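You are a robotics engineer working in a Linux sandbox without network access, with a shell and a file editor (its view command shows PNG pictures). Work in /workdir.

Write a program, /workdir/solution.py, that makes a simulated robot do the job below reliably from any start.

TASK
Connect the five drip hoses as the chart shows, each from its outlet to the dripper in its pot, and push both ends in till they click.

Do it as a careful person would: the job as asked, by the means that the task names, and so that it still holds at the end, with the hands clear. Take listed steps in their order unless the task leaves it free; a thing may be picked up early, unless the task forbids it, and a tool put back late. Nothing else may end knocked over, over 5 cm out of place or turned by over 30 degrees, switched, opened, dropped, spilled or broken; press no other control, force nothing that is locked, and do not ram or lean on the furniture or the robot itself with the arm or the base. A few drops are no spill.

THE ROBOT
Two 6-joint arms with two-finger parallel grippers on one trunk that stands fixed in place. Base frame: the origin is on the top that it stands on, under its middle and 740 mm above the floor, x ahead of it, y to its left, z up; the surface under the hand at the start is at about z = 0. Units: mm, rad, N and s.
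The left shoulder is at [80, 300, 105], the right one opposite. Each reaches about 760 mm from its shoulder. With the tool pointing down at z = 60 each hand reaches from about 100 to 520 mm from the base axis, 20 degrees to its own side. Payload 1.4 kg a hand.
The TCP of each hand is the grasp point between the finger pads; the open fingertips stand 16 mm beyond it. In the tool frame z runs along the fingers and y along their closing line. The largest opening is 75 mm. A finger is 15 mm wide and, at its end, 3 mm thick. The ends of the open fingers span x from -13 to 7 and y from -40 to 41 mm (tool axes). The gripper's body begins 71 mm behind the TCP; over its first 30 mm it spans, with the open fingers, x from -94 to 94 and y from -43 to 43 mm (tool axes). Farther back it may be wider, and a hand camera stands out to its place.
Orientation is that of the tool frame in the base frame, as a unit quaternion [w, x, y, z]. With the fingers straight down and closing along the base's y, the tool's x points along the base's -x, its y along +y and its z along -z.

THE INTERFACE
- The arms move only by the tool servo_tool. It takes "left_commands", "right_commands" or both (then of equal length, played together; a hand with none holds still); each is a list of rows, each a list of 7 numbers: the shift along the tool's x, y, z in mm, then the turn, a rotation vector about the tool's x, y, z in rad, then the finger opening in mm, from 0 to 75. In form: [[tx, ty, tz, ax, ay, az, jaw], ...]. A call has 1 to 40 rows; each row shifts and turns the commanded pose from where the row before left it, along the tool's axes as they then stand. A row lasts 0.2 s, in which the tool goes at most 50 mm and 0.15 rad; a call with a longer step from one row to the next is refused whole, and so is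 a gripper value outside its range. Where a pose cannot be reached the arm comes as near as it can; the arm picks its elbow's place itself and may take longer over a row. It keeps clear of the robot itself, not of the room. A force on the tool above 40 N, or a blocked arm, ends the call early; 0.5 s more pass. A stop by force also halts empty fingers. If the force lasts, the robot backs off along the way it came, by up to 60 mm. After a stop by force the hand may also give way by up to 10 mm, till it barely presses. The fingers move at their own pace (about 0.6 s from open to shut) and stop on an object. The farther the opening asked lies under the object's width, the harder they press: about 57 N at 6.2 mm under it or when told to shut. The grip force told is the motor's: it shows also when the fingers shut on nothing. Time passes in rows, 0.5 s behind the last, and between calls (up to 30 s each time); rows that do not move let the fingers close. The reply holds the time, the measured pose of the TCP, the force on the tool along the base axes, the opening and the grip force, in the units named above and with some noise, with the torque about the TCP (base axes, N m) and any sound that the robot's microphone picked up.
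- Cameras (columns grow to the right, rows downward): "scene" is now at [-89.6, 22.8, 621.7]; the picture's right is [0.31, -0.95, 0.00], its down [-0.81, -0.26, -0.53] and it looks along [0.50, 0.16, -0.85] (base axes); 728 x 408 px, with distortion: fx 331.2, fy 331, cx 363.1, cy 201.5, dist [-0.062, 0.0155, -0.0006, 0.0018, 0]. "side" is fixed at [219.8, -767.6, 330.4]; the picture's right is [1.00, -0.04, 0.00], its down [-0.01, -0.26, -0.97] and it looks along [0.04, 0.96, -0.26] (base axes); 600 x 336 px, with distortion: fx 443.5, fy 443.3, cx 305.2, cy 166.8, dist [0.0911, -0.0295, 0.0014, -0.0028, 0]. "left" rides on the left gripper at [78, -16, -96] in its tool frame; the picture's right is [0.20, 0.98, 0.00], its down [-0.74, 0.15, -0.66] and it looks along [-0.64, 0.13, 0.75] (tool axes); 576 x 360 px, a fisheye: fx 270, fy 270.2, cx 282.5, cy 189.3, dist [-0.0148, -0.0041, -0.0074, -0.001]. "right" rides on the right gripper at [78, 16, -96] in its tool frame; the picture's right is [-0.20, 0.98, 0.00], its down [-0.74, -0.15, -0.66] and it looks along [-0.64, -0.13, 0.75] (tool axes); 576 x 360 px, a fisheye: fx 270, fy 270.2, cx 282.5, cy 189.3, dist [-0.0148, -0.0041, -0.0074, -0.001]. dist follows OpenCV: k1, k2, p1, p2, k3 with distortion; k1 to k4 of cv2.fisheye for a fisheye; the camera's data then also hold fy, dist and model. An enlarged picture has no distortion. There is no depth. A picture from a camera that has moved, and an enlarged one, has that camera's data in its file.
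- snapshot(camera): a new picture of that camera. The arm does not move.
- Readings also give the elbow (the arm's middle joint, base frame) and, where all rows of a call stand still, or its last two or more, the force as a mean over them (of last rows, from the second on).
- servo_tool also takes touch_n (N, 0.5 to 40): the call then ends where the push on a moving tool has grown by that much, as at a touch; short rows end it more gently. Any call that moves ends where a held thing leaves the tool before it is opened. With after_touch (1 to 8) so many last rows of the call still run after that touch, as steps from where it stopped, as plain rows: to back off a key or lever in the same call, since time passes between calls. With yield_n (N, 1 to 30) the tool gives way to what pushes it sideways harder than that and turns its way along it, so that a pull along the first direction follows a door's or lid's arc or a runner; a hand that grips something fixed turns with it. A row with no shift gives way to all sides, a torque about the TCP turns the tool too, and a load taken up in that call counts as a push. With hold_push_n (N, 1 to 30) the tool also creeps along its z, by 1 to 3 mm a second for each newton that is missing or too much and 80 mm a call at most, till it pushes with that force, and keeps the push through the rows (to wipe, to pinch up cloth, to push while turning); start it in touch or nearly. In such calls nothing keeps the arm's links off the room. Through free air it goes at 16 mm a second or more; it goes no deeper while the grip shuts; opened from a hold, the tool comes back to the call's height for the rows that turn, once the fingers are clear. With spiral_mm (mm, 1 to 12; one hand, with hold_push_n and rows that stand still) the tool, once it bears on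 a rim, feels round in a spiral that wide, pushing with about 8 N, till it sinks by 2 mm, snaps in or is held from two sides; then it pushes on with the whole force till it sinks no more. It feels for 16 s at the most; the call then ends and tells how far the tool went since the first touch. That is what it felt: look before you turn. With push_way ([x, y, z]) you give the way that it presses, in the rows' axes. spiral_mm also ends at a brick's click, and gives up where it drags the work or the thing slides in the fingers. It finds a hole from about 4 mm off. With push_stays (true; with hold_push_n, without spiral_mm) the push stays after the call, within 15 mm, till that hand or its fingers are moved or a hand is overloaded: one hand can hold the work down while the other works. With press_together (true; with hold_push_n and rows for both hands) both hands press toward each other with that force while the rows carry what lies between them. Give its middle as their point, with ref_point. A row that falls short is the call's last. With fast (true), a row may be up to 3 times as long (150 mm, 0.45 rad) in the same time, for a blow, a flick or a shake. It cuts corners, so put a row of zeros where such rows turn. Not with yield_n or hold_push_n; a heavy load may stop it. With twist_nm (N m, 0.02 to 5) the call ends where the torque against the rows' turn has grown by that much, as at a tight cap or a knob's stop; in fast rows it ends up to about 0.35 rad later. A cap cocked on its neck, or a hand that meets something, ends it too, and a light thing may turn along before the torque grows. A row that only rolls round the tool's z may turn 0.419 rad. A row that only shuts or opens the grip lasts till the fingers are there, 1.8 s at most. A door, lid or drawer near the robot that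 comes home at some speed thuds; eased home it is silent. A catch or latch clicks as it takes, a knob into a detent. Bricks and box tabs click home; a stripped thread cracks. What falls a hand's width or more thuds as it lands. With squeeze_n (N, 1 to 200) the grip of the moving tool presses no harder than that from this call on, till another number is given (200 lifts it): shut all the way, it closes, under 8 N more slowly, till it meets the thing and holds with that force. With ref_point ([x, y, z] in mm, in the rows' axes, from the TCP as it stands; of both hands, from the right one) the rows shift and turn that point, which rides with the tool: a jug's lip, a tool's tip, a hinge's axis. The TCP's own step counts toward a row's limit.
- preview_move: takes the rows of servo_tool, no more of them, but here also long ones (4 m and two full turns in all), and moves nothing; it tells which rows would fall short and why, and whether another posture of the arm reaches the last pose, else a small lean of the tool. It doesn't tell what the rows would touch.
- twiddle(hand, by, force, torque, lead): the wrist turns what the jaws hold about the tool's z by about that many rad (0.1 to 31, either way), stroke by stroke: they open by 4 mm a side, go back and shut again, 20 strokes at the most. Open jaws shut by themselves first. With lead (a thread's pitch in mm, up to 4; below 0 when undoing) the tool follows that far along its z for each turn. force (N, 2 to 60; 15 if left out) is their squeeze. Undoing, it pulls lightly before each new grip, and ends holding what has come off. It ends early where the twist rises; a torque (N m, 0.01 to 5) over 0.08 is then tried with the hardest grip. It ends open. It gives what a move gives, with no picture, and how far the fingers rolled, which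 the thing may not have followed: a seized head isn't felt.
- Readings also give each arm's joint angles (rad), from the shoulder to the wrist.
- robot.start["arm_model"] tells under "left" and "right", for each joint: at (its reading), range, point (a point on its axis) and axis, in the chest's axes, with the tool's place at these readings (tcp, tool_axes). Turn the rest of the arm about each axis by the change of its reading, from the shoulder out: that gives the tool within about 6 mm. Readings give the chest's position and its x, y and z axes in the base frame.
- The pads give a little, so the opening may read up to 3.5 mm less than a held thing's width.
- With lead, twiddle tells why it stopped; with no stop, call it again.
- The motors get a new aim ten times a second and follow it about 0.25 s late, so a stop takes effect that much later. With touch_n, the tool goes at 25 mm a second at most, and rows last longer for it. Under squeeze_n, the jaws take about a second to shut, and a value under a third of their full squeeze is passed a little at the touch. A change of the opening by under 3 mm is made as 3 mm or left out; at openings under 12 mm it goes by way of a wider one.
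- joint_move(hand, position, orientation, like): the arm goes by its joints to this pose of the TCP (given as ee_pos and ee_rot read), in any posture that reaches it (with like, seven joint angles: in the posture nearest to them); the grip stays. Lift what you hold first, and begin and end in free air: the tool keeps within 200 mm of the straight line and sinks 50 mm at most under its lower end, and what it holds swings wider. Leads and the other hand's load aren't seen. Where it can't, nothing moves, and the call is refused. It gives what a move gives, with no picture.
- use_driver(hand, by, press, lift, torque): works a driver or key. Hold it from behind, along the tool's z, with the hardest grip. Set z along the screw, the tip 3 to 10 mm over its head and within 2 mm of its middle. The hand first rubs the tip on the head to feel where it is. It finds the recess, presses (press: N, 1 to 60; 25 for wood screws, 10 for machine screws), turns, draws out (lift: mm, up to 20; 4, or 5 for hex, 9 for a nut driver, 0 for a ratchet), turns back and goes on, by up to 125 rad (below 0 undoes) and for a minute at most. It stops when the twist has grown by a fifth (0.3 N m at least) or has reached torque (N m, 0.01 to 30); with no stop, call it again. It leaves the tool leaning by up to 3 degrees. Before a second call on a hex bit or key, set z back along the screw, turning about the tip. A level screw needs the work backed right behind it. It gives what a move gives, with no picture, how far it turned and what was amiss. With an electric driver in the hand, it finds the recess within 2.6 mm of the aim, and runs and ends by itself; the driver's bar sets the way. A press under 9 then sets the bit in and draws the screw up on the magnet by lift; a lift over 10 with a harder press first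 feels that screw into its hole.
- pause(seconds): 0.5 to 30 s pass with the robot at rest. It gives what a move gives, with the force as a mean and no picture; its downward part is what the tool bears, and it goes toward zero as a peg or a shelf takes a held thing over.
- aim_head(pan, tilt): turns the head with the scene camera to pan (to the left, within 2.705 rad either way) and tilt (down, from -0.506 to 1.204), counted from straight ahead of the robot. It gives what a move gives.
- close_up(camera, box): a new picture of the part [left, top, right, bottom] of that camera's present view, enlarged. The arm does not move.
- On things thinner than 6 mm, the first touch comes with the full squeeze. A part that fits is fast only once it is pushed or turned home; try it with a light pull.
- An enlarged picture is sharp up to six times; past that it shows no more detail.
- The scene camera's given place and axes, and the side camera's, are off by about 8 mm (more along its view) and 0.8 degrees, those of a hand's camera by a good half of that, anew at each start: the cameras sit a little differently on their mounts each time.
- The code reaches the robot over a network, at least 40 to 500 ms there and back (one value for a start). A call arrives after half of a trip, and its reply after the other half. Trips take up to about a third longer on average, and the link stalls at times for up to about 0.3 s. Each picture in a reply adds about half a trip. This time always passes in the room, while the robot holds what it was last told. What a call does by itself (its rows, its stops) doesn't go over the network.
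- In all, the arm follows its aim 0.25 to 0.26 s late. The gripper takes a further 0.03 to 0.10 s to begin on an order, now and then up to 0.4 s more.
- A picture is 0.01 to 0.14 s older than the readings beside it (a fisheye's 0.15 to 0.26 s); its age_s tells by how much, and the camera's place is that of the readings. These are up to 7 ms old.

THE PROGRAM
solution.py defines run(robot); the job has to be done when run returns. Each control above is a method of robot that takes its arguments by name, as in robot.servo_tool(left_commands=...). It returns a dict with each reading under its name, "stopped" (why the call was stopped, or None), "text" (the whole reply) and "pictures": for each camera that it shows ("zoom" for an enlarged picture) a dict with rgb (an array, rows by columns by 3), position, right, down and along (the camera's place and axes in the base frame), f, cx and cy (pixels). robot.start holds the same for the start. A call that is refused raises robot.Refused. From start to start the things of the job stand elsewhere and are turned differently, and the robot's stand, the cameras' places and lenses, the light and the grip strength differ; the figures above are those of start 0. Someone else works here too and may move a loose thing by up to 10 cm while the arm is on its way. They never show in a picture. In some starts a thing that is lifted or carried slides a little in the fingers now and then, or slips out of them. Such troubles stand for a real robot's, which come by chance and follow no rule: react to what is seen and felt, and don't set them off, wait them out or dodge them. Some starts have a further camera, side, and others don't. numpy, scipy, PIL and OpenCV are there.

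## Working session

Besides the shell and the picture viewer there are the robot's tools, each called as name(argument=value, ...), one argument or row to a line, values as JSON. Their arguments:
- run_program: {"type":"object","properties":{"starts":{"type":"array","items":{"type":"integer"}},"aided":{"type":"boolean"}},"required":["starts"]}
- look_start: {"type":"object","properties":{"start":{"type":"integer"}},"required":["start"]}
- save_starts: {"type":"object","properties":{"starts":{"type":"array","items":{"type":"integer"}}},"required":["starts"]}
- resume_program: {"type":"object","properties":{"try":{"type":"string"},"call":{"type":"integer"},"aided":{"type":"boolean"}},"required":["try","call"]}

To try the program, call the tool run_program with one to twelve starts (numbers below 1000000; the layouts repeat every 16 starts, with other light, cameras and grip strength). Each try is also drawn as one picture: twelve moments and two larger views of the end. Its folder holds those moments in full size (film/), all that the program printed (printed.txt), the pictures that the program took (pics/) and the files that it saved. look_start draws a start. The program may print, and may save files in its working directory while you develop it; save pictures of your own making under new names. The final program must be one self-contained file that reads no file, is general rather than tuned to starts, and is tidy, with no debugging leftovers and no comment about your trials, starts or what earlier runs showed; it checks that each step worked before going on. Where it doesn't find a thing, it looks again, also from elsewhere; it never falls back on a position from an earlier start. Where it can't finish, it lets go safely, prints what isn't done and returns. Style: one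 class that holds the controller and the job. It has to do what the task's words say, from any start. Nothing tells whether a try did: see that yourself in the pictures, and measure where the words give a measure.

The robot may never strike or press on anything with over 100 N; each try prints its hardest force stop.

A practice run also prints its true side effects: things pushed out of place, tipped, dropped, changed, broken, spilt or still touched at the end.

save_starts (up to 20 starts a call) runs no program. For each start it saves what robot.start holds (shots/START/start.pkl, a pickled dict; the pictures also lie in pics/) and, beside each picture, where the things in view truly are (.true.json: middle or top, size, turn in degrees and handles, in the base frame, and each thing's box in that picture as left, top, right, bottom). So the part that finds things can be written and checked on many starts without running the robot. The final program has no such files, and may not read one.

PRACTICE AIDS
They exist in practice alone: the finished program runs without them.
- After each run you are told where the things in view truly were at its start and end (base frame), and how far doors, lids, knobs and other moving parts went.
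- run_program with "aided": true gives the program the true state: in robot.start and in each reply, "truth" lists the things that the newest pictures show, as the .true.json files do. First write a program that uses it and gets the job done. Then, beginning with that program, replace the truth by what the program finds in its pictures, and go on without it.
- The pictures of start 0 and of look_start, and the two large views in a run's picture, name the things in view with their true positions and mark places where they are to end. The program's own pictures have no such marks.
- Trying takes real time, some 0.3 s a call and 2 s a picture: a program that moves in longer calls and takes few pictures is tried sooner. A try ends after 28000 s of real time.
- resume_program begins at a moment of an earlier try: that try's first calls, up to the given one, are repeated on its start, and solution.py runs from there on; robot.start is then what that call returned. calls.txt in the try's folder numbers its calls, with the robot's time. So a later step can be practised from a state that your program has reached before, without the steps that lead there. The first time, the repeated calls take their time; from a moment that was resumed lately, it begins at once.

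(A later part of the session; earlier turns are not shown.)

```bash
cd /workdir && ls . src dev tmp runs | head -150 && wc -l src/* dev/*
```

```text
.:
__pycache__
dev
pics
runs
shots
solution.py
src
start0
tmp

dev:
base.py
dbg.py
e1.py
e2.py
e3.py
e4.py
e5.py
e6.py
last.sh
mk.sh
t1.py
x1.py

runs:
002_start0
003_start0
004_start0
005_start0
006_start0
007_start0
008_start0
009_start0
010_start0
011_start0
012_start0
013_start0
014_start0
015_start0
015_start1
015_start19
015_start2
016_start0
016_start1
017_start13
017_start4
018_start4

src:
1_core.py
2_vision.py
5_motion.py

tmp:
a.png
b.png
ba.py
ba0.pkl
ba1.pkl
ba19.pkl
ba2.pkl
c.png
col.py
design.py
feat.py
lag.py
lib.py
m.py
mont.py
o1.txt
o2.txt
t.py
  135 src/1_core.py
  238 src/2_vision.py
  318 src/5_motion.py
  162 dev/base.py
   32 dev/dbg.py
   30 dev/e1.py
   14 dev/e2.py
   22 dev/e3.py
   15 dev/e4.py
   17 dev/e5.py
   23 dev/e6.py
    4 dev/last.sh
    2 dev/mk.sh
   33 dev/t1.py
   16 dev/x1.py
 1061 total
```

```bash
cd /workdir && cat src/1_core.py src/2_vision.py
```

```text
"""Connects five drip hoses, each from its outlet on the manifold to the dripper in its pot.

The chart is read with the head camera, and the arms and cameras are calibrated on the manifold's
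digits and the chart's icons.  Each hose end is then picked up with a leaning hand, set upright
into its socket under the hand camera, gripped again from above and pushed till it clicks.
Lengths are in mm and angles in rad; places are in the base frame unless a name says otherwise.
"""
import itertools
from types import SimpleNamespace as Bag

import cv2
import numpy as np
from scipy.optimize import least_squares
from scipy.spatial.transform import Rotation

UP = np.array([0.0, 0.0, 1.0])
FLAT = np.array([1.0, 1.0, 0.0])
DEG = np.pi / 180

# The arms.
JOINTS = [0, 1, 3, 4, 5, 6]                              # the readings that belong to real joints
SHOULDER, UPPER_ARM, FOREARM, WRIST = (20.0, 41.0), 264.0, (245.0, 60.0), 74.0
WRIST_IN_TOOL = np.array([-44.0, 0.0, -166.3])
STIFFNESS = np.array([80.0, 80.0, 80.0, 10.0, 10.0, 10.0]) * 1000       # N mm per rad
FINGER_TIP = np.array([6.0, 1.5, 15.0])                  # the end as the camera sees it, when shut
FRICTION = np.array([5.0, 9.0, 9.0, 10.0, 8.0, 7.0]) / 1000             # a joint's lag in rad


def unit(v):
    v = np.asarray(v, float)
    return v / (np.linalg.norm(v, axis=-1, keepdims=True) + 1e-12)


def length(v):
    return np.linalg.norm(v, axis=-1)


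def level(azimuth):
    """The horizontal direction of an azimuth."""
    return np.stack([np.cos(azimuth), np.sin(azimuth), np.zeros_like(azimuth, float)], -1)


def azimuth_of(v):
    return np.arctan2(v[1], v[0])


def turn(vector):
    return cv2.Rodrigues(np.asarray(vector, float))[0]


def turn_vector(matrix):
    return Rotation.from_matrix(matrix).as_rotvec()


def axes_from(z, x):
    """The right-handed axes with this z, and with x as near to the given one as can be."""
    z = unit(z)
    x = unit(x - z * (x @ z))
    return np.column_stack([x, np.cross(z, x), z])


def holding(pin, front, angle):
    """The tool's axes when a pin points along `pin`, at `angle` to the fingers.

    The hand and its camera lie toward `front`, which is square to the pin.
    """
    return axes_from(np.cos(angle) * pin - np.sin(angle) * front,
                     np.sin(angle) * pin + np.cos(angle) * front)


def picking(azimuth, angle):
    """The tool's axes over a lying connector whose pin points to `azimuth`."""
    return holding(level(azimuth), UP, angle)


def plugging(heading, angle):
    """The tool's axes at an upright connector that the hand comes to along `heading`."""
    return holding(-UP, -level(heading), angle)


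def forward(arm, q):
    """The tool's place and axes, and a point on and the direction of each joint's axis."""
    steps = [(0, 0, 0), (SHOULDER[0], 0, SHOULDER[1]), (0, 0, UPPER_ARM),
             (FOREARM[0], 0, FOREARM[1]), (0, 0, -WRIST), (0, 0, 0)]
    own = np.array([(0, 0, -arm.side), (0, 1, 0), (0, 1, 0), (0, 1, 0),
                    (arm.side, 0, 0), (0, 0, arm.side)], float)
    angles = q - np.array([0, 0, 1, 1, 1, 0]) * np.pi / 2
    place, axes, points, directions = arm.base, np.eye(3), [], []
    for step, axis, angle in zip(steps, own, angles):
        place = place + axes @ step
        points.append(place)
        directions.append(axes @ axis)
        axes = axes @ turn(axis * angle)
    axes = axes * [-1, 1, -1]
    return place - axes @ WRIST_IN_TOOL, axes, np.array(points), np.array(directions)


def inverse(arm, place, axes):
    """The joint angles for a pose of the tool; not finite where it is out of reach."""
    wrist = place + axes @ WRIST_IN_TOOL - arm.base
    swing = azimuth_of(wrist)
    m = turn(-swing * UP) @ (axes * [-1, 1, -1])
    pitch, yaw = np.arctan2(m[0, 2], m[2, 2]), -np.arcsin(np.clip(m[1, 2], -1, 1))
    out = np.hypot(*wrist[:2]) - SHOULDER[0] + WRIST * np.sin(pitch)
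    up = wrist[2] - SHOULDER[1] + WRIST * np.cos(pitch)
    forearm = np.hypot(*FOREARM)
    cosine = (out ** 2 + up ** 2 - UPPER_ARM ** 2 - forearm ** 2) / (2 * UPPER_ARM * forearm)
    if abs(cosine) > 1:
        return np.full(6, np.nan)
    bend = np.arccos(cosine)
    lift = np.arctan2(out, up) - np.arctan2(forearm * np.sin(bend), UPPER_ARM + forearm * cosine)
    elbow = bend - np.arctan2(*FOREARM) + np.pi / 2
    return np.array([-arm.side * swing, lift, elbow, pitch - lift - elbow + np.pi,
                     arm.side * yaw + np.pi / 2, arm.side * np.arctan2(m[1, 0], m[1, 1])])


def joint_room(arm, q):
    """How far the joint nearest to its limit is from it; -1 for a pose out of reach."""
    if not np.isfinite(q).all():
        return -1.0
    return min((q - arm.limits[:, 0]).min(), (arm.limits[:, 1] - q).min())


def joint_load(arm, q, force, at):
    """The joints' torques for a force at a point that is given in the tool's axes."""
    place, axes, points, directions = forward(arm, q)
    return np.cross(directions, place + axes @ at - points) @ force


def joint_error(arm, q):
    """By how much the joints truly stand off their readings: a bias, and a sag under the hand."""
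    moment = joint_load(arm, q, -UP, np.array([-30.0, 0.0, -100.0])) / 100
    return arm.bias + arm.sag * moment


# The things of the job.
POT_HUES = {"red": 356, "orange": 22, "yellow": 45, "blue": 215, "purple": 275}
CHART_BARS = {"green": (0.22, 0.56, 0.32), "black": (0.22, 0.22, 0.24), "white": (1.0, 1.0, 1.0),
              "brown": (0.55, 0.37, 0.28), "grey": (0.68, 0.69, 0.74)}         # as parts of white
PITCH = 50.0
DIGIT_PITCH, DIGIT_Z, DIGIT_AHEAD = 49.5, 18.0, 20.0     # on the slope before the outlets
OUTLET_Z, DRIPPER_Z, RIM_Z, PLANT_Z = 44.0, 95.0, 78.0, 150.0
POT_RADIUS, SOCKET_RADIUS, RING_RADIUS = 46.0, 9.5, 3.9


def view_of(picture):
    """A picture with its camera's data, as the functions below take it."""
    u, _, vt = np.linalg.svd(np.column_stack([picture[k] for k in ("right", "down", "along")]))
    return Bag(rgb=np.asarray(picture["rgb"], np.float32), axes=u @ vt,
               place=np.array(picture["position"], float),
               focal=np.array([picture["f"], picture.get("fy", picture["f"])]),
               centre=np.array([picture["cx"], picture["cy"]]),
               dist=picture.get("dist"), fisheye=picture.get("model") == "fisheye")


def placed(view, place, axes):
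    return Bag(**{**vars(view), "place": place, "axes": axes})


def through_lens(view, xy):
    """Where the lens puts what an ideal camera of its kind would show at xy."""
    if view.dist is None:
        return xy
    x, y, k = xy[..., 0], xy[..., 1], view.dist
    r2 = x * x + y * y
    if view.fisheye:
        r2 = np.minimum(r2, 1.7)
        return xy * (1 + r2 * (k[0] + r2 * (k[1] + r2 * (k[2] + r2 * k[3]))))[..., None]
    gain = 1 + r2 * (k[0] + r2 * (k[1] + r2 * k[4]))
    return np.stack([x * gain + 2 * k[2] * x * y + k[3] * (r2 + 2 * x * x),
                     y * gain + 2 * k[3] * x * y + k[2] * (r2 + 2 * y * y)], -1)


def project(view, points):
    seen = (np.asarray(points, float) - view.place) @ view.axes
    if view.fisheye:
        xy = unit(seen[..., :2]) * np.arctan2(length(seen[..., :2]), seen[..., 2])[..., None]
    else:
        xy = seen[..., :2] / np.maximum(seen[..., 2:], 1.0)
    return through_lens(view, xy) * view.focal + view.centre


def on_level(view, pixels, z):
    """The points at height z that these pixels show."""
    bent = (np.asarray(pixels, float) - view.centre) / view.focal
    xy = bent.copy()
    for _ in range(10):
        xy += bent - through_lens(view, xy)
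    off = length(xy)[..., None]
    rays = np.concatenate([unit(xy) * np.sin(off), np.cos(off)] if view.fisheye
                          else [xy, np.ones_like(off)], -1) @ view.axes.T
    return view.place + rays * ((z - view.place[2]) / rays[..., 2])[..., None]


def sample(image, pixels):
    """The image at these pixels, which come as rows by columns by 2; zero outside of it."""
    return cv2.remap(image, np.asarray(pixels, np.float32), None, cv2.INTER_LINEAR)


def blur(image, sigma):
    return cv2.GaussianBlur(image, (0, 0), sigma)


def disc(diameter):
    return cv2.getStructuringElement(cv2.MORPH_ELLIPSE, (int(diameter) | 1,) * 2)


def grid_round(middle, half, step):
    """Points of the level plane through `middle`: x grows with the row, y with the column."""
    half = np.broadcast_to(half, 2)
    x, y = (np.arange(-h, h + step / 2, step) for h in half)
    return middle + np.stack(np.meshgrid(x, y, [0.0], indexing="ij"), -1)[:, :, 0]


def peak_of(scores):
    return np.unravel_index(np.argmax(scores), scores.shape)


def white_of(rgb):
    soft = blur(rgb, 1.2)
    pale = soft.min(-1)
    return soft[pale >= np.percentile(pale, 98)].mean(0)


def pot_colour_masks(rgb, white):
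    """For each pot colour, the pixels that have it."""
    hue, saturation, value = cv2.split(cv2.cvtColor(blur(rgb, 0.7) / white, cv2.COLOR_RGB2HSV))
    off = np.abs((hue[..., None] - list(POT_HUES.values()) + 180) % 360 - 180)
    vivid = (saturation > 0.4) & (value > 0.3) & (off.min(-1) < 22)
    least = {"blue": 0.55, "yellow": 0.6, "orange": 0.6}
    return {name: vivid & (off.argmin(-1) == i) & (saturation > least.get(name, 0))
            for i, name in enumerate(POT_HUES)}


def blobs(mask, least, widest):
    """Each blob's window in the picture, its mask there, and the mask of a band round it."""
    count, labels, stats, _ = cv2.connectedComponentsWithStats(mask.astype(np.uint8))
    for i, (left, top, width, height, area) in enumerate(stats[1:], 1):
        inside = min(left, top, mask.shape[1] - left - width, mask.shape[0] - top - height) > 4
        if inside and area >= least and max(width, height) <= widest:
            window = np.s_[top - 5:top + height + 5, left - 5:left + width + 5]
            blob = (labels[window] == i).astype(np.uint8)
            yield window, blob > 0, cv2.dilate(blob, disc(9)) > cv2.dilate(blob, disc(5))


def middle_of(window, weights):
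    rows, columns = np.mgrid[window]
    return np.array([(weights * columns).sum(), (weights * rows).sum()]) / weights.sum()


def digit_spots(view):
    """The middles of white marks on black, as the manifold's digits are."""
    pale = blur(view.rgb, 0.6).min(-1)
    ground = cv2.morphologyEx(pale, cv2.MORPH_OPEN, disc(21))
    spots = []
    for window, blob, band in blobs((pale > 1.7 * ground + 15) & (ground < 100), 10, 70):
        bright, dark = np.percentile(pale[window][blob], 80), np.percentile(pale[window][band], 90)
        if bright > 100 and dark < 0.55 * bright:
            near = cv2.dilate(blob.astype(np.uint8), disc(5))
            spots.append(middle_of(window, near * np.maximum(pale[window] - dark, 0)))
    return np.reshape(spots, (-1, 2))


def icon_spots(view):
    """The middle of each pot icon of the chart that is in full view, by its colour."""
    white = white_of(view.rgb)
    pale = (view.rgb / white).min(-1)
    spots = {}
    for name, mask in pot_colour_masks(view.rgb, white).items():
        mask = cv2.morphologyEx(mask.astype(np.uint8), cv2.MORPH_OPEN, disc(5))
        found = [(blob.sum(), *middle_of(window, blob)) for window, blob, band in blobs(mask, 40, 90)
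                 if np.percentile(pale[window][band], 15) > 0.65 and blob.mean() > 0.2]
        if found:
            spots[name] = np.array(max(found)[1:])
    return spots


def read_chart(view):
    """The hose and the pot colour of each line of the chart from the top down, or None."""
    icons = icon_spots(view)
    if len(icons) < len(POT_HUES):
        return None
    pots = sorted(icons, key=lambda name: icons[name][1])
    pitches = np.gradient([icons[name][1] for name in pots])
    misfit = []
    for name, pitch in zip(pots, pitches):
        window = np.stack(np.meshgrid(np.linspace(-1.4, -0.9, 9), np.linspace(0, 0.45, 24)), -1)
        strip = sample(view.rgb, icons[name] + pitch * window).mean(1)
        paper = np.percentile(strip, 85, axis=0)
        bar = min((np.median(strip[i:i + 9], 0) for i in range(16)), key=np.sum) / paper
        misfit.append(length(bar - np.array(list(CHART_BARS.values()))))
    order = min(itertools.permutations(range(len(pots))),
                key=lambda order: np.array(misfit)[range(len(pots)), order].sum())
    if max(row[i] for row, i in zip(misfit, order)) > 0.35:
        return None
    return [(list(CHART_BARS)[i], pot) for i, pot in zip(order, pots)]


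def digit_row(view):
    """The places of the manifold's five digits from left to right, or None."""
    spots = on_level(view, digit_spots(view), DIGIT_Z)
    rows = []
    for first, last in itertools.permutations(spots, 2):
        if first[1] > last[1] and abs(length(last - first) - 4 * PITCH) < 14:
            gaps = length(np.linspace(first, last, 5)[:, None] - spots)
            if gaps.min(1).max() < 5:
                rows.append((gaps.min(1).sum(), spots[gaps.argmin(1)]))
    return min(rows, key=lambda row: row[0])[1] if rows else None


def match_digits(expected, spots, gate):
    """Pairs of digit number and pixel: within `gate`, or without one by the whole row's pattern."""
    if not len(spots):
        return []
    offsets = spots[None] - expected[:, None]
    if gate is None:
        gate = 0.35 * length(np.diff(expected, axis=0)).min()
        shift = min(offsets[2], key=lambda shift: length(offsets - shift).min(1).max())
        offsets = offsets - shift
        if length(offsets).min(1).max() > gate:
            return []
    return [(i, spots[gaps.argmin()]) for i, gaps in enumerate(length(offsets)) if gaps.min() <= gate]


def finger_tips(view, expected, behind):
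    """The pixels of the two dark fingertips, which point from `behind` to about `expected`."""
    grey = blur(view.rgb.max(-1), 1.0)
    dark = (grey < 0.62 * np.percentile(grey, 70)).astype(np.uint8)
    _, labels = cv2.connectedComponents(cv2.morphologyEx(dark, cv2.MORPH_OPEN, disc(5)))
    tips = []
    for tip, root in zip(expected, behind):
        pixels = np.argwhere(labels)[:, ::-1]
        if not len(pixels):
            return None
        column, row = pixels[length(pixels - root).argmin()]
        pixels = np.argwhere(labels == labels[row, column])[:, ::-1]
        pixels = pixels[length(pixels - tip) < 1.5 * length(tip - root)]
        ahead = pixels @ unit(tip - root)
        tips.append(pixels[ahead > ahead.max() - 3].mean(0))
    return np.array(tips)


def find_pot(views, white, name, middle, half):
    """The middle of that pot's rim and how much of the rim is seen, in a region of the table."""
    step = 2.0
    grid = grid_round(middle * FLAT + RIM_Z * UP, half, step)
    masks = [sample(pot_colour_masks(view.rgb, white)[name].astype(np.float32), project(view, grid))
             for view in views]
    radius = length(grid_round(np.zeros(3), POT_RADIUS + 8, step))
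    rim, soil = np.abs(radius - POT_RADIUS + 2.5) < 2, radius < POT_RADIUS - 20
    scores = cv2.filter2D(np.max(masks, 0), -1, rim / rim.sum() - soil / soil.sum())
    return grid[peak_of(scores)], scores.max()


def find_ring(view, guess, half):
    """The best place near `guess`, at its height, for a socket's white ring, and its score to 1."""
    step = 0.4
    grid = grid_round(guess, half + 8, step)
    pale = blur(sample(np.log(view.rgb.min(-1) + 20), project(view, grid)), 0.8)
    size = pale.shape[::-1]

    def at(offset):
        return cv2.warpAffine(pale, np.float32([[1, 0, -offset[1] / step], [0, 1, -offset[0] / step]]),
                              size, borderMode=cv2.BORDER_REPLICATE)

    scores = 0
    for out in level(np.arange(16) * np.pi / 8):
        ridge = at(out * RING_RADIUS) - np.maximum(at(out * 1.6), at(out * 6.6))
        scores = scores + np.clip(ridge / 0.25, -1, 1) / 16
    scores[length(grid - guess) > half] = -1
    return grid[peak_of(scores)], scores.max()
```

```bash
cd /workdir && cat src/5_motion.py; cat dev/dbg.py dev/x1.py dev/mk.sh tmp/lib.py tmp/mont.py
```

```text
PICTURE_SIZE = {"scene": (728, 408), "left": (576, 360), "right": (576, 360)}
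# Poses over the table that show the digits and icons: back from and beside the middle outlet,
# height, and the hand's heading and angle in degrees.
CALIBRATION_POSES = [(60, 230, 160, 0, 20), (120, 90, 110, 20, 50), (60, -70, 110, 10, 50),
                     (160, -70, 130, -50, 20), (180, -10, 170, -50, 60), (130, 50, 150, -70, 50),
                     (120, 100, 130, -140, -10)]


def hand_points(arm, jaw):
    """Points on the outside of the fingers, the gripper, its camera and the wrist (tool axes)."""
    finger = [(7, 3, 16), (-7, 3, 16), (7, 7, -5), (-23, 7, 0), (-39, 11, -15), (-54, 14, -25),
              (-68, 17, -34), (-84, 19, -39), (-100, 20, -44), (7, 15, -35), (7, 22, -62)]
    points = [(x, side * (jaw / 2 + y), z) for x, y, z in finger for side in (-1, 1)]
    points += [(x, y, -75) for x in (-94, -44, 7) for y in (-43, 0, 43)]
    points += [(-165, y, z) for y in (-30, 30) for z in (-130, -190)]
    points += [(x, y - 16 * arm.side, z) for x in (71, 99) for y in (-14, 14) for z in (-94, -122)]
    return np.array(points, float)


class DripHoseJob:
    """The controller of both arms, and the job.  A step that fails raises RuntimeError."""

    def __init__(self, robot):
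        self.robot = robot
        self.reply = robot.start
        self.head = Bag(name="scene", mount=np.zeros(6))
        self.arms = [self.new_arm("left", 1), self.new_arm("right", -1)]
        self.clicks = 0
        self.head_view = self.white = None
        self.manifold = None
        self.chart_x = None
        self.pots = {}
        self.hoses = []

    def new_arm(self, name, side):
        start = self.robot.start
        model = start["arm_model"][name]
        arm = Bag(name=name, side=side, base=np.add(model["point"][0], start["chest position"]),
                  limits=np.array(model["range"])[JOINTS], jaw=75.0, parked=False,
                  bias=np.zeros(6), sag=np.zeros(6), mount=np.zeros(6))
        arm.command = self.joints(arm)
        return arm

    # ------------------------------------------------------------------ moving

    def joints(self, arm):
        """The joint angles as the motors read them."""
        axes = Rotation.from_quat(np.roll(self.reply[arm.name + "_ee_rot"], -1)).as_matrix()
        q = inverse(arm, np.array(self.reply[arm.name + "_ee_pos"]), axes)
        return q if np.isfinite(q).all() else np.array(self.reply[arm.name + "_joint angles"])[JOINTS]

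    def pose(self, arm, q=None):
        """The tool's true place and axes, now or at these readings."""
        q = self.joints(arm) if q is None else q
        return forward(arm, q + joint_error(arm, q))[:2]

    @staticmethod
    def solve(arm, point, axes, at=np.zeros(3)):
        """The readings at which the tool's point `at` is truly at `point`, with these axes."""
        q = inverse(arm, point - axes @ at, axes)
        return q - joint_error(arm, q) if np.isfinite(q).all() else q

    def command(self, arm, path, jaw=None, pace=1.0, rest=0):
        """Leads the joints' command through the angles of `path`."""
        if min(joint_room(arm, q) for q in path) < -0.02:
            raise RuntimeError("a pose is out of reach")
        arm.jaw, arm.parked = float(arm.jaw if jaw is None else jaw), False
        rows = []
        for goal in path:
            fine = [forward(arm, q)[:2] for q in np.linspace(arm.command, goal, 5)]
            count = 4 * max(max(length(b - a) / 40, length(turn_vector(p.T @ q)) / 0.125)
                            for (a, p), (b, q) in zip(fine, fine[1:]))
            poses = [forward(arm, q)[:2] for q in np.linspace(arm.command, goal, int(count / pace) + 2)]
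            rows += [[*(p.T @ (b - a)).tolist(), *turn_vector(p.T @ q).tolist(), arm.jaw]
                     for (a, p), (b, q) in zip(poses, poses[1:])]
            arm.command = goal
        rows += [[0.0] * 6 + [arm.jaw]] * rest
        for first in range(0, len(rows), 40):
            self.reply = self.robot.servo_tool(**{arm.name + "_commands": rows[first:first + 40]})
            heard = str(self.reply.get("heard"))
            self.clicks += "snap" in heard or "click" in heard
            if self.reply["stopped"]:
                arm.command = self.joints(arm)
                raise RuntimeError(f"the {arm.name} arm stopped: {self.reply['stopped']}")

    def follow(self, arm, path, **how):
        """Moves the joints through `path`, leading each by what its friction makes it lag."""
        before = [self.joints(arm), *path[:-1]]
        self.command(arm, [q + FRICTION * np.tanh((q - last) / 0.005)
                           for q, last in zip(path, before)], **how)

    def glide(self, arm, point, axes=None, at=np.zeros(3), **how):
        """Takes the tool's point `at` straight to `point`, turning evenly to `axes`."""
        place, now = self.pose(arm)
        start = place + now @ at
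        twist = np.zeros(3) if axes is None else turn_vector(axes @ now.T)
        count = int(max(length(point - start) / 25, length(twist) / 0.08)) + 1
        self.follow(arm, [self.solve(arm, start + (point - start) * t, turn(twist * t) @ now, at)
                          for t in np.arange(1, count + 1) / count], **how)

    def travel(self, arm, goal, **how):
        """Goes by the joints to `goal`, with the shoulder raised as far as the way needs."""
        start = self.joints(arm)
        if joint_room(arm, goal) < 0:
            raise RuntimeError("a pose is out of reach")

        def room(q):
            place, axes = self.pose(arm, q)
            return self.clearance(place + hand_points(arm, arm.jaw) @ axes.T, wide=True)

        needed = min(25.0, room(start) - 3, room(goal) - 3)
        ways = []
        for lift in (0.0, 0.1, 0.2, 0.3, 0.45, 0.6):
            raised = np.array([0, lift, 0, 0, 0, 0])
            ways.append((min(room(q - raised) for q in np.linspace(start, goal, 14)), lift))
            if ways[-1][0] >= needed:
                break
        raised = np.array([0, max(ways)[1], 0, 0, 0, 0])
        self.follow(arm, [start - raised, goal - raised, goal] if raised.any() else [goal], **how)

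    def park(self, arm):
        """Swings the arm out of the head's view, and ties its command to the readings again."""
        if not arm.parked:
            place, axes = np.array([180, 520 * arm.side, 190.0]), plugging(1.0 * arm.side, 30 * DEG)
            self.travel(arm, inverse(arm, place, axes))
            self.reply = self.robot.joint_move(
                hand=arm.name, position=place.tolist(),
                orientation=np.roll(Rotation.from_matrix(axes).as_quat(), 1).tolist())
            arm.command, arm.parked = inverse(arm, place, axes), True

    def clearance(self, points, wide=False):
        """How far these points are from the table and what stands on it.

        With `wide`, the room that plants and plugged hoses take up counts too.
        """
        z = points[:, 2]
        gaps = [z]
        if self.manifold:
            along, back, _ = ((points - self.manifold.place) @ self.manifold.axes).T
            slope = 0.6 * (z - DIGIT_Z) - 0.8 * (back + DIGIT_AHEAD)
            gaps.append(np.max([abs(along - 10) - 150, abs(back + 8) - 26, z - OUTLET_Z, slope], 0))
        if self.chart_x:
            gaps.append(self.chart_x - points[:, 0])
        for pot in self.pots.values():
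            away = length((points - pot.middle) * FLAT)
            gaps.append(np.maximum(away - POT_RADIUS, z - (PLANT_Z if wide else DRIPPER_Z)))
        for socket in [socket for hose in self.hoses for socket in hose.sockets if socket.plugged]:
            away = length((points - socket.place) * FLAT)
            gaps.append(np.maximum(away - (55 if wide else 7), z - socket.place[2] - (75 if wide else 30)))
        return np.min(gaps)

    # ------------------------------------------------------------------ looking

    def take(self, camera, points=None):
        """A picture as the readings place it; with `points`, a close-up that shows them all."""
        if points is None:
            picture = self.robot.snapshot(camera=camera.name)["pictures"][camera.name]
            view = view_of(picture)
            camera.last = (view, None if camera is self.head else self.joints(camera))
            return camera.last
        view, q = camera.last
        if q is not None:
            view = self.carried(view, forward(camera, q), forward(camera, self.joints(camera)))
            q = self.joints(camera)
        pixels = project(self.corrected(camera, view, q), points)
        size = np.array(PICTURE_SIZE[camera.name])
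        span = np.clip(np.ptp(pixels, axis=0), 40, size)
        corner = np.clip((pixels.min(0) + pixels.max(0) - span) / 2, 0, size - span)
        reply = self.robot.close_up(camera=camera.name, box=[int(n) for n in (*corner, *corner + span)])
        return view_of(reply["pictures"]["zoom"]), None if q is None else self.joints(camera)

    @staticmethod
    def carried(view, old, new):
        change = new[1] @ old[1].T
        return placed(view, new[0] + change @ (view.place - old[0]), change @ view.axes)

    def corrected(self, camera, view, q):
        """The view from where the camera truly is."""
        axes = view.axes
        if q is not None:
            place, axes = self.pose(camera, q)
            view = self.carried(view, forward(camera, q), (place, axes))
        return placed(view, view.place + axes @ camera.mount[:3], turn(axes @ camera.mount[3:]) @ view.axes)

    def look(self, camera, points=None):
        return self.corrected(camera, *self.take(camera, points))

    def aim_head(self, pan=0.0, tilt=0.88):
        self.reply = self.robot.aim_head(pan=pan, tilt=tilt)
        return self.take(self.head)[0]

    # ------------------------------------------------------------------ getting to know the scene

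    def survey(self):
        """Reads the chart, calibrates arms and cameras, and finds the sockets."""
        for arm in self.arms:
            self.command(arm, [arm.command - [0, 0.3, 0, 0, 0, 0]], pace=0.6)
            self.park(arm)
        for pan, tilt in ((0.0, 0.88), (0.0, 0.7), (0.2, 0.8), (-0.2, 0.8)):
            whole = self.aim_head(pan, tilt)
            front = self.take(self.head, grid_round(np.array([390, 0, 20.0]), (100, 250), 50).reshape(-1, 3))[0]
            digits = digit_row(front)
            if digits is None:
                continue
            corners = digits[2] + [(x, y, z) for x, z in ((180, 90), (280, 320)) for y in (-190, 150)]
            back = self.take(self.head, corners)[0]
            chart = read_chart(back)
            if chart:
                break
        else:
            raise RuntimeError("the manifold or the chart was not found")
        self.white = white_of(whole.rgb)
        self.place_manifold(digits)
        self.calibrate(digits, front, back)
        self.aim_head()
        self.find_pots(list(POT_HUES))
        for number, (colour, pot) in enumerate(chart):
            place = self.manifold.place + self.manifold.axes @ (PITCH * (number - 2), 0, OUTLET_Z)
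            outlet = Bag(name=f"outlet {number + 1}", place=place, pot=None, plugged=False)
            self.hoses.append(Bag(colour=colour, sockets=[outlet, self.pots[pot].dripper]))

    def place_manifold(self, digits):
        along = unit((digits[4] - digits[0]) * FLAT)
        back = np.cross(UP, along)
        self.manifold = Bag(place=digits.mean(0) * FLAT + DIGIT_AHEAD * back,
                            axes=np.column_stack([along, back, UP]))

    def find_pots(self, names):
        """Looks with the head for these pots and the drippers in them."""
        middle = self.manifold.place + (50, 0, RIM_Z)
        views = [self.look(self.head, middle + [(x, y + side, 0) for x in (-130, 130) for y in (-190, 190)])
                 for side in (-270, 0, 270)]
        for name in names:
            rim, seen = find_pot(views, self.white, name, middle, (230, 500))
            if seen < 0.25:
                raise RuntimeError(f"the {name} pot was not found")
            guess = rim * FLAT + DRIPPER_Z * UP
            ring, score = max((find_ring(view, guess, 24) for view in views), key=lambda found: found[1])
            pot = self.pots.setdefault(name, Bag(dripper=Bag(name=f"the {name} pot", pot=name, plugged=False)))
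            pot.middle, pot.dripper.place = rim, ring if score > 0.5 else guess

    def calibrate(self, digits, *head_views):
        """Shows the digits and icons to each hand camera from several poses, and its fingertips."""
        shots = [(self.head, view, None) for view in head_views]
        fingers = []
        for arm in self.arms:
            fingers.append(self.sight_fingers(arm))
            for back, aside, height, heading, angle in CALIBRATION_POSES:
                q = inverse(arm, self.manifold.place + (-back, arm.side * aside, height),
                            plugging(arm.side * heading * DEG, angle * DEG))
                if joint_room(arm, q) > 0.05:
                    self.travel(arm, q, jaw=0, rest=1)
                    shots.append((arm, *self.take(arm)))
            self.park(arm)
        self.adjust(digits, shots, fingers)

    def sight_fingers(self, arm):
        """A close-up of the open fingers over the bare table, and where their tips are in it."""
        for x, y, heading in ((200, 440, 40), (170, 420, 75), (260, 440, 5)):
            self.travel(arm, inverse(arm, np.array([x, arm.side * y, 115.0]),
                                     plugging(arm.side * heading * DEG, 5 * DEG)), jaw=75, rest=1)
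            self.take(arm)
            half = self.reply[arm.name + "_grip_width"] / 2
            tips = np.array([FINGER_TIP + (0, half, 0), (FINGER_TIP + (0, half, 0)) * (1, -1, 1)])
            place, axes = self.pose(arm)
            view, q = self.take(arm, place + (tips * (1, 1.4, 1)) @ axes.T)
            expected = project(view, place + tips @ axes.T)
            found = finger_tips(view, expected, project(view, place + (tips - (6, 0, 32)) @ axes.T))
            if found is not None and length(np.diff(found - expected, axis=0))[0] < 45:
                return arm, view, q, tips, found
        raise RuntimeError(f"the {arm.name} camera does not show the fingertips")

    def adjust(self, digits, shots, fingers):
        """Fits the joints' errors, the cameras' mounts and the landmarks to all the pictures."""
        spots = [(digit_spots(view), icon_spots(view)) for _, view, _ in shots]
        icons = spots[1][1]
        names = sorted(icons, key=lambda name: -icons[name][1])
        marks = Bag(row=np.array([*digits.mean(0)[:2], azimuth_of(digits[4] - digits[0])]), slip=np.zeros((5, 3)),
                    icons=np.array([on_level(shots[1][1], icons[name], 135 + 40 * i)
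                                    for i, name in enumerate(names)]))
        unknowns = [(marks, "row", (20, 20, 0.05)), (marks, "slip", (0.7, 0.3, 0.3)), (marks, "icons", 40),
                    (self.head, "mount", (7, 7, 10, 0.012, 0.012, 0.012))]
        for arm in self.arms:
            unknowns += [(arm, "bias", 0.03), (arm, "sag", (0, 0.002, 0.002, 0.005, 0.005, 0)),
                         (arm, "mount", (4, 4, 4, 0.008, 0.008, 0.008))]
        first = [getattr(owner, name).copy() for owner, name, _ in unknowns]
        cuts = np.cumsum([value.size for value in first])

        def landmarks(x):
            for (owner, name, spread), value, part in zip(unknowns, first, np.split(x, cuts)):
                setattr(owner, name, value + part.reshape(value.shape) * spread)
            row = (*marks.row[:2], DIGIT_Z) + np.outer(np.arange(-2, 3) * DIGIT_PITCH, level(marks.row[2]))
            return np.vstack([row + marks.slip[:, [1, 0, 2]], marks.icons])

        def misfit(x):
            points = landmarks(x)
            errors = [project(self.corrected(*shot), points[[i for i, _ in seen]]) - [pixel for _, pixel in seen]
                      for shot, seen in zip(shots, pairs) if seen]
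            for arm, view, q, tips, found in fingers:
                place, axes = self.pose(arm, q)
                errors.append((project(self.corrected(arm, view, q), place + tips @ axes.T) - found) / 2)
            errors = np.concatenate(errors).ravel()
            return np.concatenate([x, errors * (1 + (errors / soft) ** 2) ** -0.3 / 0.6])

        x = np.zeros(cuts[-1])
        for gate, soft in ((None, 8.0), (9.0, 2.0), (4.0, 1.0)):
            row = landmarks(x)[:5]
            pairs = [match_digits(project(self.corrected(*shot), row), found, gate)
                     + [(5 + names.index(name), pixel) for name, pixel in named.items()]
                     for shot, (found, named) in zip(shots, spots)]
            x = least_squares(misfit, x, max_nfev=8, diff_step=None).x
        points = landmarks(x)
        for arm in self.arms:
            if sum(i < 5 for shot, seen in zip(shots, pairs) if shot[0] is arm for i, _ in seen) < 12:
                raise RuntimeError(f"the {arm.name} arm could not be calibrated")
        self.place_manifold(points[:5])
        self.chart_x = points[5:, 0].min() - 15



# ---------------- development only ----------------
import pickle,time,traceback
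np.set_printoptions(precision=1,suppress=True,linewidth=170)
class Dbg(DripHoseJob):
    def __init__(s,robot):
        s.log=open('log.txt','w'); s.shots=[]; s.T={}; s.ncall=0
        class P:
            start=robot.start; Refused=robot.Refused
            def __getattr__(_,n):
                def f(**k):
                    r=getattr(robot,n)(**k); s.ncall+=1
                    if r.get('stopped') or r.get('heard'): s.say('!!',n,r.get('stopped'),r.get('heard'))
                    if 'truth' in r and r.get('pictures'): s.truth=r['truth']
                    return r
                return f
        if 'arm_model' not in robot.start:
            d=pickle.load(open('/workdir/shots/0/start.pkl','rb')); robot.start['arm_model']=d['arm_model']
        super().__init__(P())
    def say(s,*a): print('[%d %.0f]'%(s.ncall,s.reply['t']),*a,file=s.log,flush=True)
    def take(s,camera,points=None):
        v,q=super().take(camera,points); c=s.corrected(camera,v,q)
        s.shots.append(dict(n=s.ncall,cam=camera.name,zoom=points is not None,raw={k:x for k,x in vars(v).items() if k!='rgb'},q=q,place=c.place,axes=c.axes,tool=None if q is None else s.pose(camera,q),truth=getattr(s,'truth',None),tag=getattr(s,'tag','')))
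        return v,q
    def adjust(s,*a):
        pickle.dump((a[0],[(c.name,vars(v),q) for c,v,q in a[1]],[(f[0].name,vars(f[1]),*f[2:]) for f in a[2]]),open('adjust.pkl','wb')) if getattr(s,'keep',0) else 0
        t=time.process_time(); super().adjust(*a); s.say('adjust %.1fs'%(time.process_time()-t),'head',s.head.mount[:3],s.head.mount[3:]/DEG,'manifold',s.manifold.place)
        for m in s.arms: s.say(m.name,m.bias/DEG,m.sag*1000,m.mount[:3],m.mount[3:]/DEG)
    def dump(s):
        pickle.dump(dict(shots=s.shots,arms=[{k:v for k,v in vars(a).items() if k!='last'} for a in s.arms],head=s.head.mount,manifold=s.manifold,pots=s.pots,hoses=s.hoses,white=s.white,chart_x=s.chart_x),open('state.pkl','wb'))
    def conns(s,colour=None): return [t for t in s.truth if t['name'].endswith('connector') and (colour is None or t['name'].startswith(colour))]
def run(robot):
    g=Dbg(robot); g.keep=1
    try:
        g.survey()
        g.say([(h.colour,[k.place for k in h.sockets]) for h in g.hoses])
        g.tag='table'
        for sd in (1,-1): g.look(g.head,np.array([(x,sd*y,0.) for x in (40,470) for y in (-30,450)]))
        g.look(g.head); C=g.conns()
        for arm in g.arms:
            for t in sorted([t for t in C if t['centre'][1]*arm.side>0],key=lambda t:t['centre'][0])[0::2]:
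                q=g.solve(arm,np.array(t['centre'])+[0,0,70],picking(arm.side*90*DEG,68*DEG),np.array([0,0,13.5]))
                if joint_room(arm,q)>0.02:
                    g.travel(arm,q,jaw=30,rest=1); g.tag='hover'; g.look(arm)
            g.park(arm)
    except Exception: g.say(traceback.format_exc()); print(traceback.format_exc()[-300:])
    g.dump()
#!/bin/bash
cd /workdir; if [ $# -gt 0 ]; then cat src/*.py dev/dbg.py "$@" > solution.py; else cat src/*.py > solution.py; fi; python3 -m py_compile solution.py
import glob,json,pickle,sys,time
for f in sorted(glob.glob('/workdir/src/*.py')): exec(compile(open(f).read(),f,'exec'))
np.set_printoptions(precision=2,suppress=True,linewidth=170)
def lv(path):
    p=json.load(open(path[:-4]+'.json')); p['rgb']=cv2.imread(path)[...,::-1]; return view_of(p)
def bgr(v): return np.clip(getattr(v,'rgb',v),0,255).astype(np.uint8)[...,::-1].copy()
def mark(im,p,c=(0,0,255),s=9):
    for u in np.reshape(p,(-1,2)): cv2.drawMarker(im,tuple(int(round(x)) for x in u),c,0,s)
def sheet(ims,cols,out='/workdir/tmp/a.png',scale=1):
    h=max(i.shape[0] for i in ims); w=max(i.shape[1] for i in ims); M=np.zeros((-(-len(ims)//cols)*h,cols*w,3),np.uint8)
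    for k,i in enumerate(ims): M[k//cols*h:,k%cols*w:][:i.shape[0],:i.shape[1]]=i
    cv2.imwrite(out,cv2.resize(M,None,fx=scale,fy=scale,interpolation=cv2.INTER_AREA if scale<1 else cv2.INTER_LINEAR))
import cv2, sys, numpy as np
def mont(files, cols, out, scale=1.0):
    ims=[cv2.imread(f) for f in files]
    ims=[cv2.resize(i,None,fx=scale,fy=scale,interpolation=cv2.INTER_AREA if scale<1 else cv2.INTER_CUBIC) for i in ims]
    h=max(i.shape[0] for i in ims); w=max(i.shape[1] for i in ims)
    rows=(len(ims)+cols-1)//cols
    M=np.zeros((rows*h,cols*w,3),np.uint8)
    for k,i in enumerate(ims):
        M[k//cols*h:k//cols*h+i.shape[0],k%cols*w:k%cols*w+i.shape[1]]=i
    cv2.imwrite(out,M)
if __name__=='__main__':
    mont(sys.argv[4:],int(sys.argv[2]),sys.argv[1],float(sys.argv[3]))
```

```bash
cd /workdir && ls runs/018_start4/pics | grep png | tr '\n' ' ' && python3 tmp/mont.py tmp/a.png 3 0.7 runs/018_start4/pics/{015,039,043,046}_zoom.png runs/018_start4/pics/038_right.png; cat runs/018_start4/log.txt
```

```text
000_left.png 000_right.png 000_scene.png 000_side.png 010_scene.png 011_zoom.png 012_zoom.png 014_left.png 015_zoom.png 018_left.png 020_left.png 023_left.png 025_left.png 028_left.png 030_left.png 033_left.png 038_right.png 039_zoom.png 042_right.png 043_zoom.png 045_right.png 046_zoom.png [38 55] Traceback (most recent call last):
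  File "solution.py", line 727, in run
    g.survey()
    ~~~~~~~~^^
  File "solution.py", line 587, in survey
    self.calibrate(digits, front, back)
    ~~~~~~~~~~~~~~^^^^^^^^^^^^^^^^^^^^^
  File "solution.py", line 620, in calibrate
    fingers.append(self.sight_fingers(arm))
                   ~~~~~~~~~~~~~~~~~~^^^^^
  File "solution.py", line 644, in sight_fingers
    raise RuntimeError(f"the {arm.name} camera does not show the fingertips")
RuntimeError: the right camera does not show the fingertips
```

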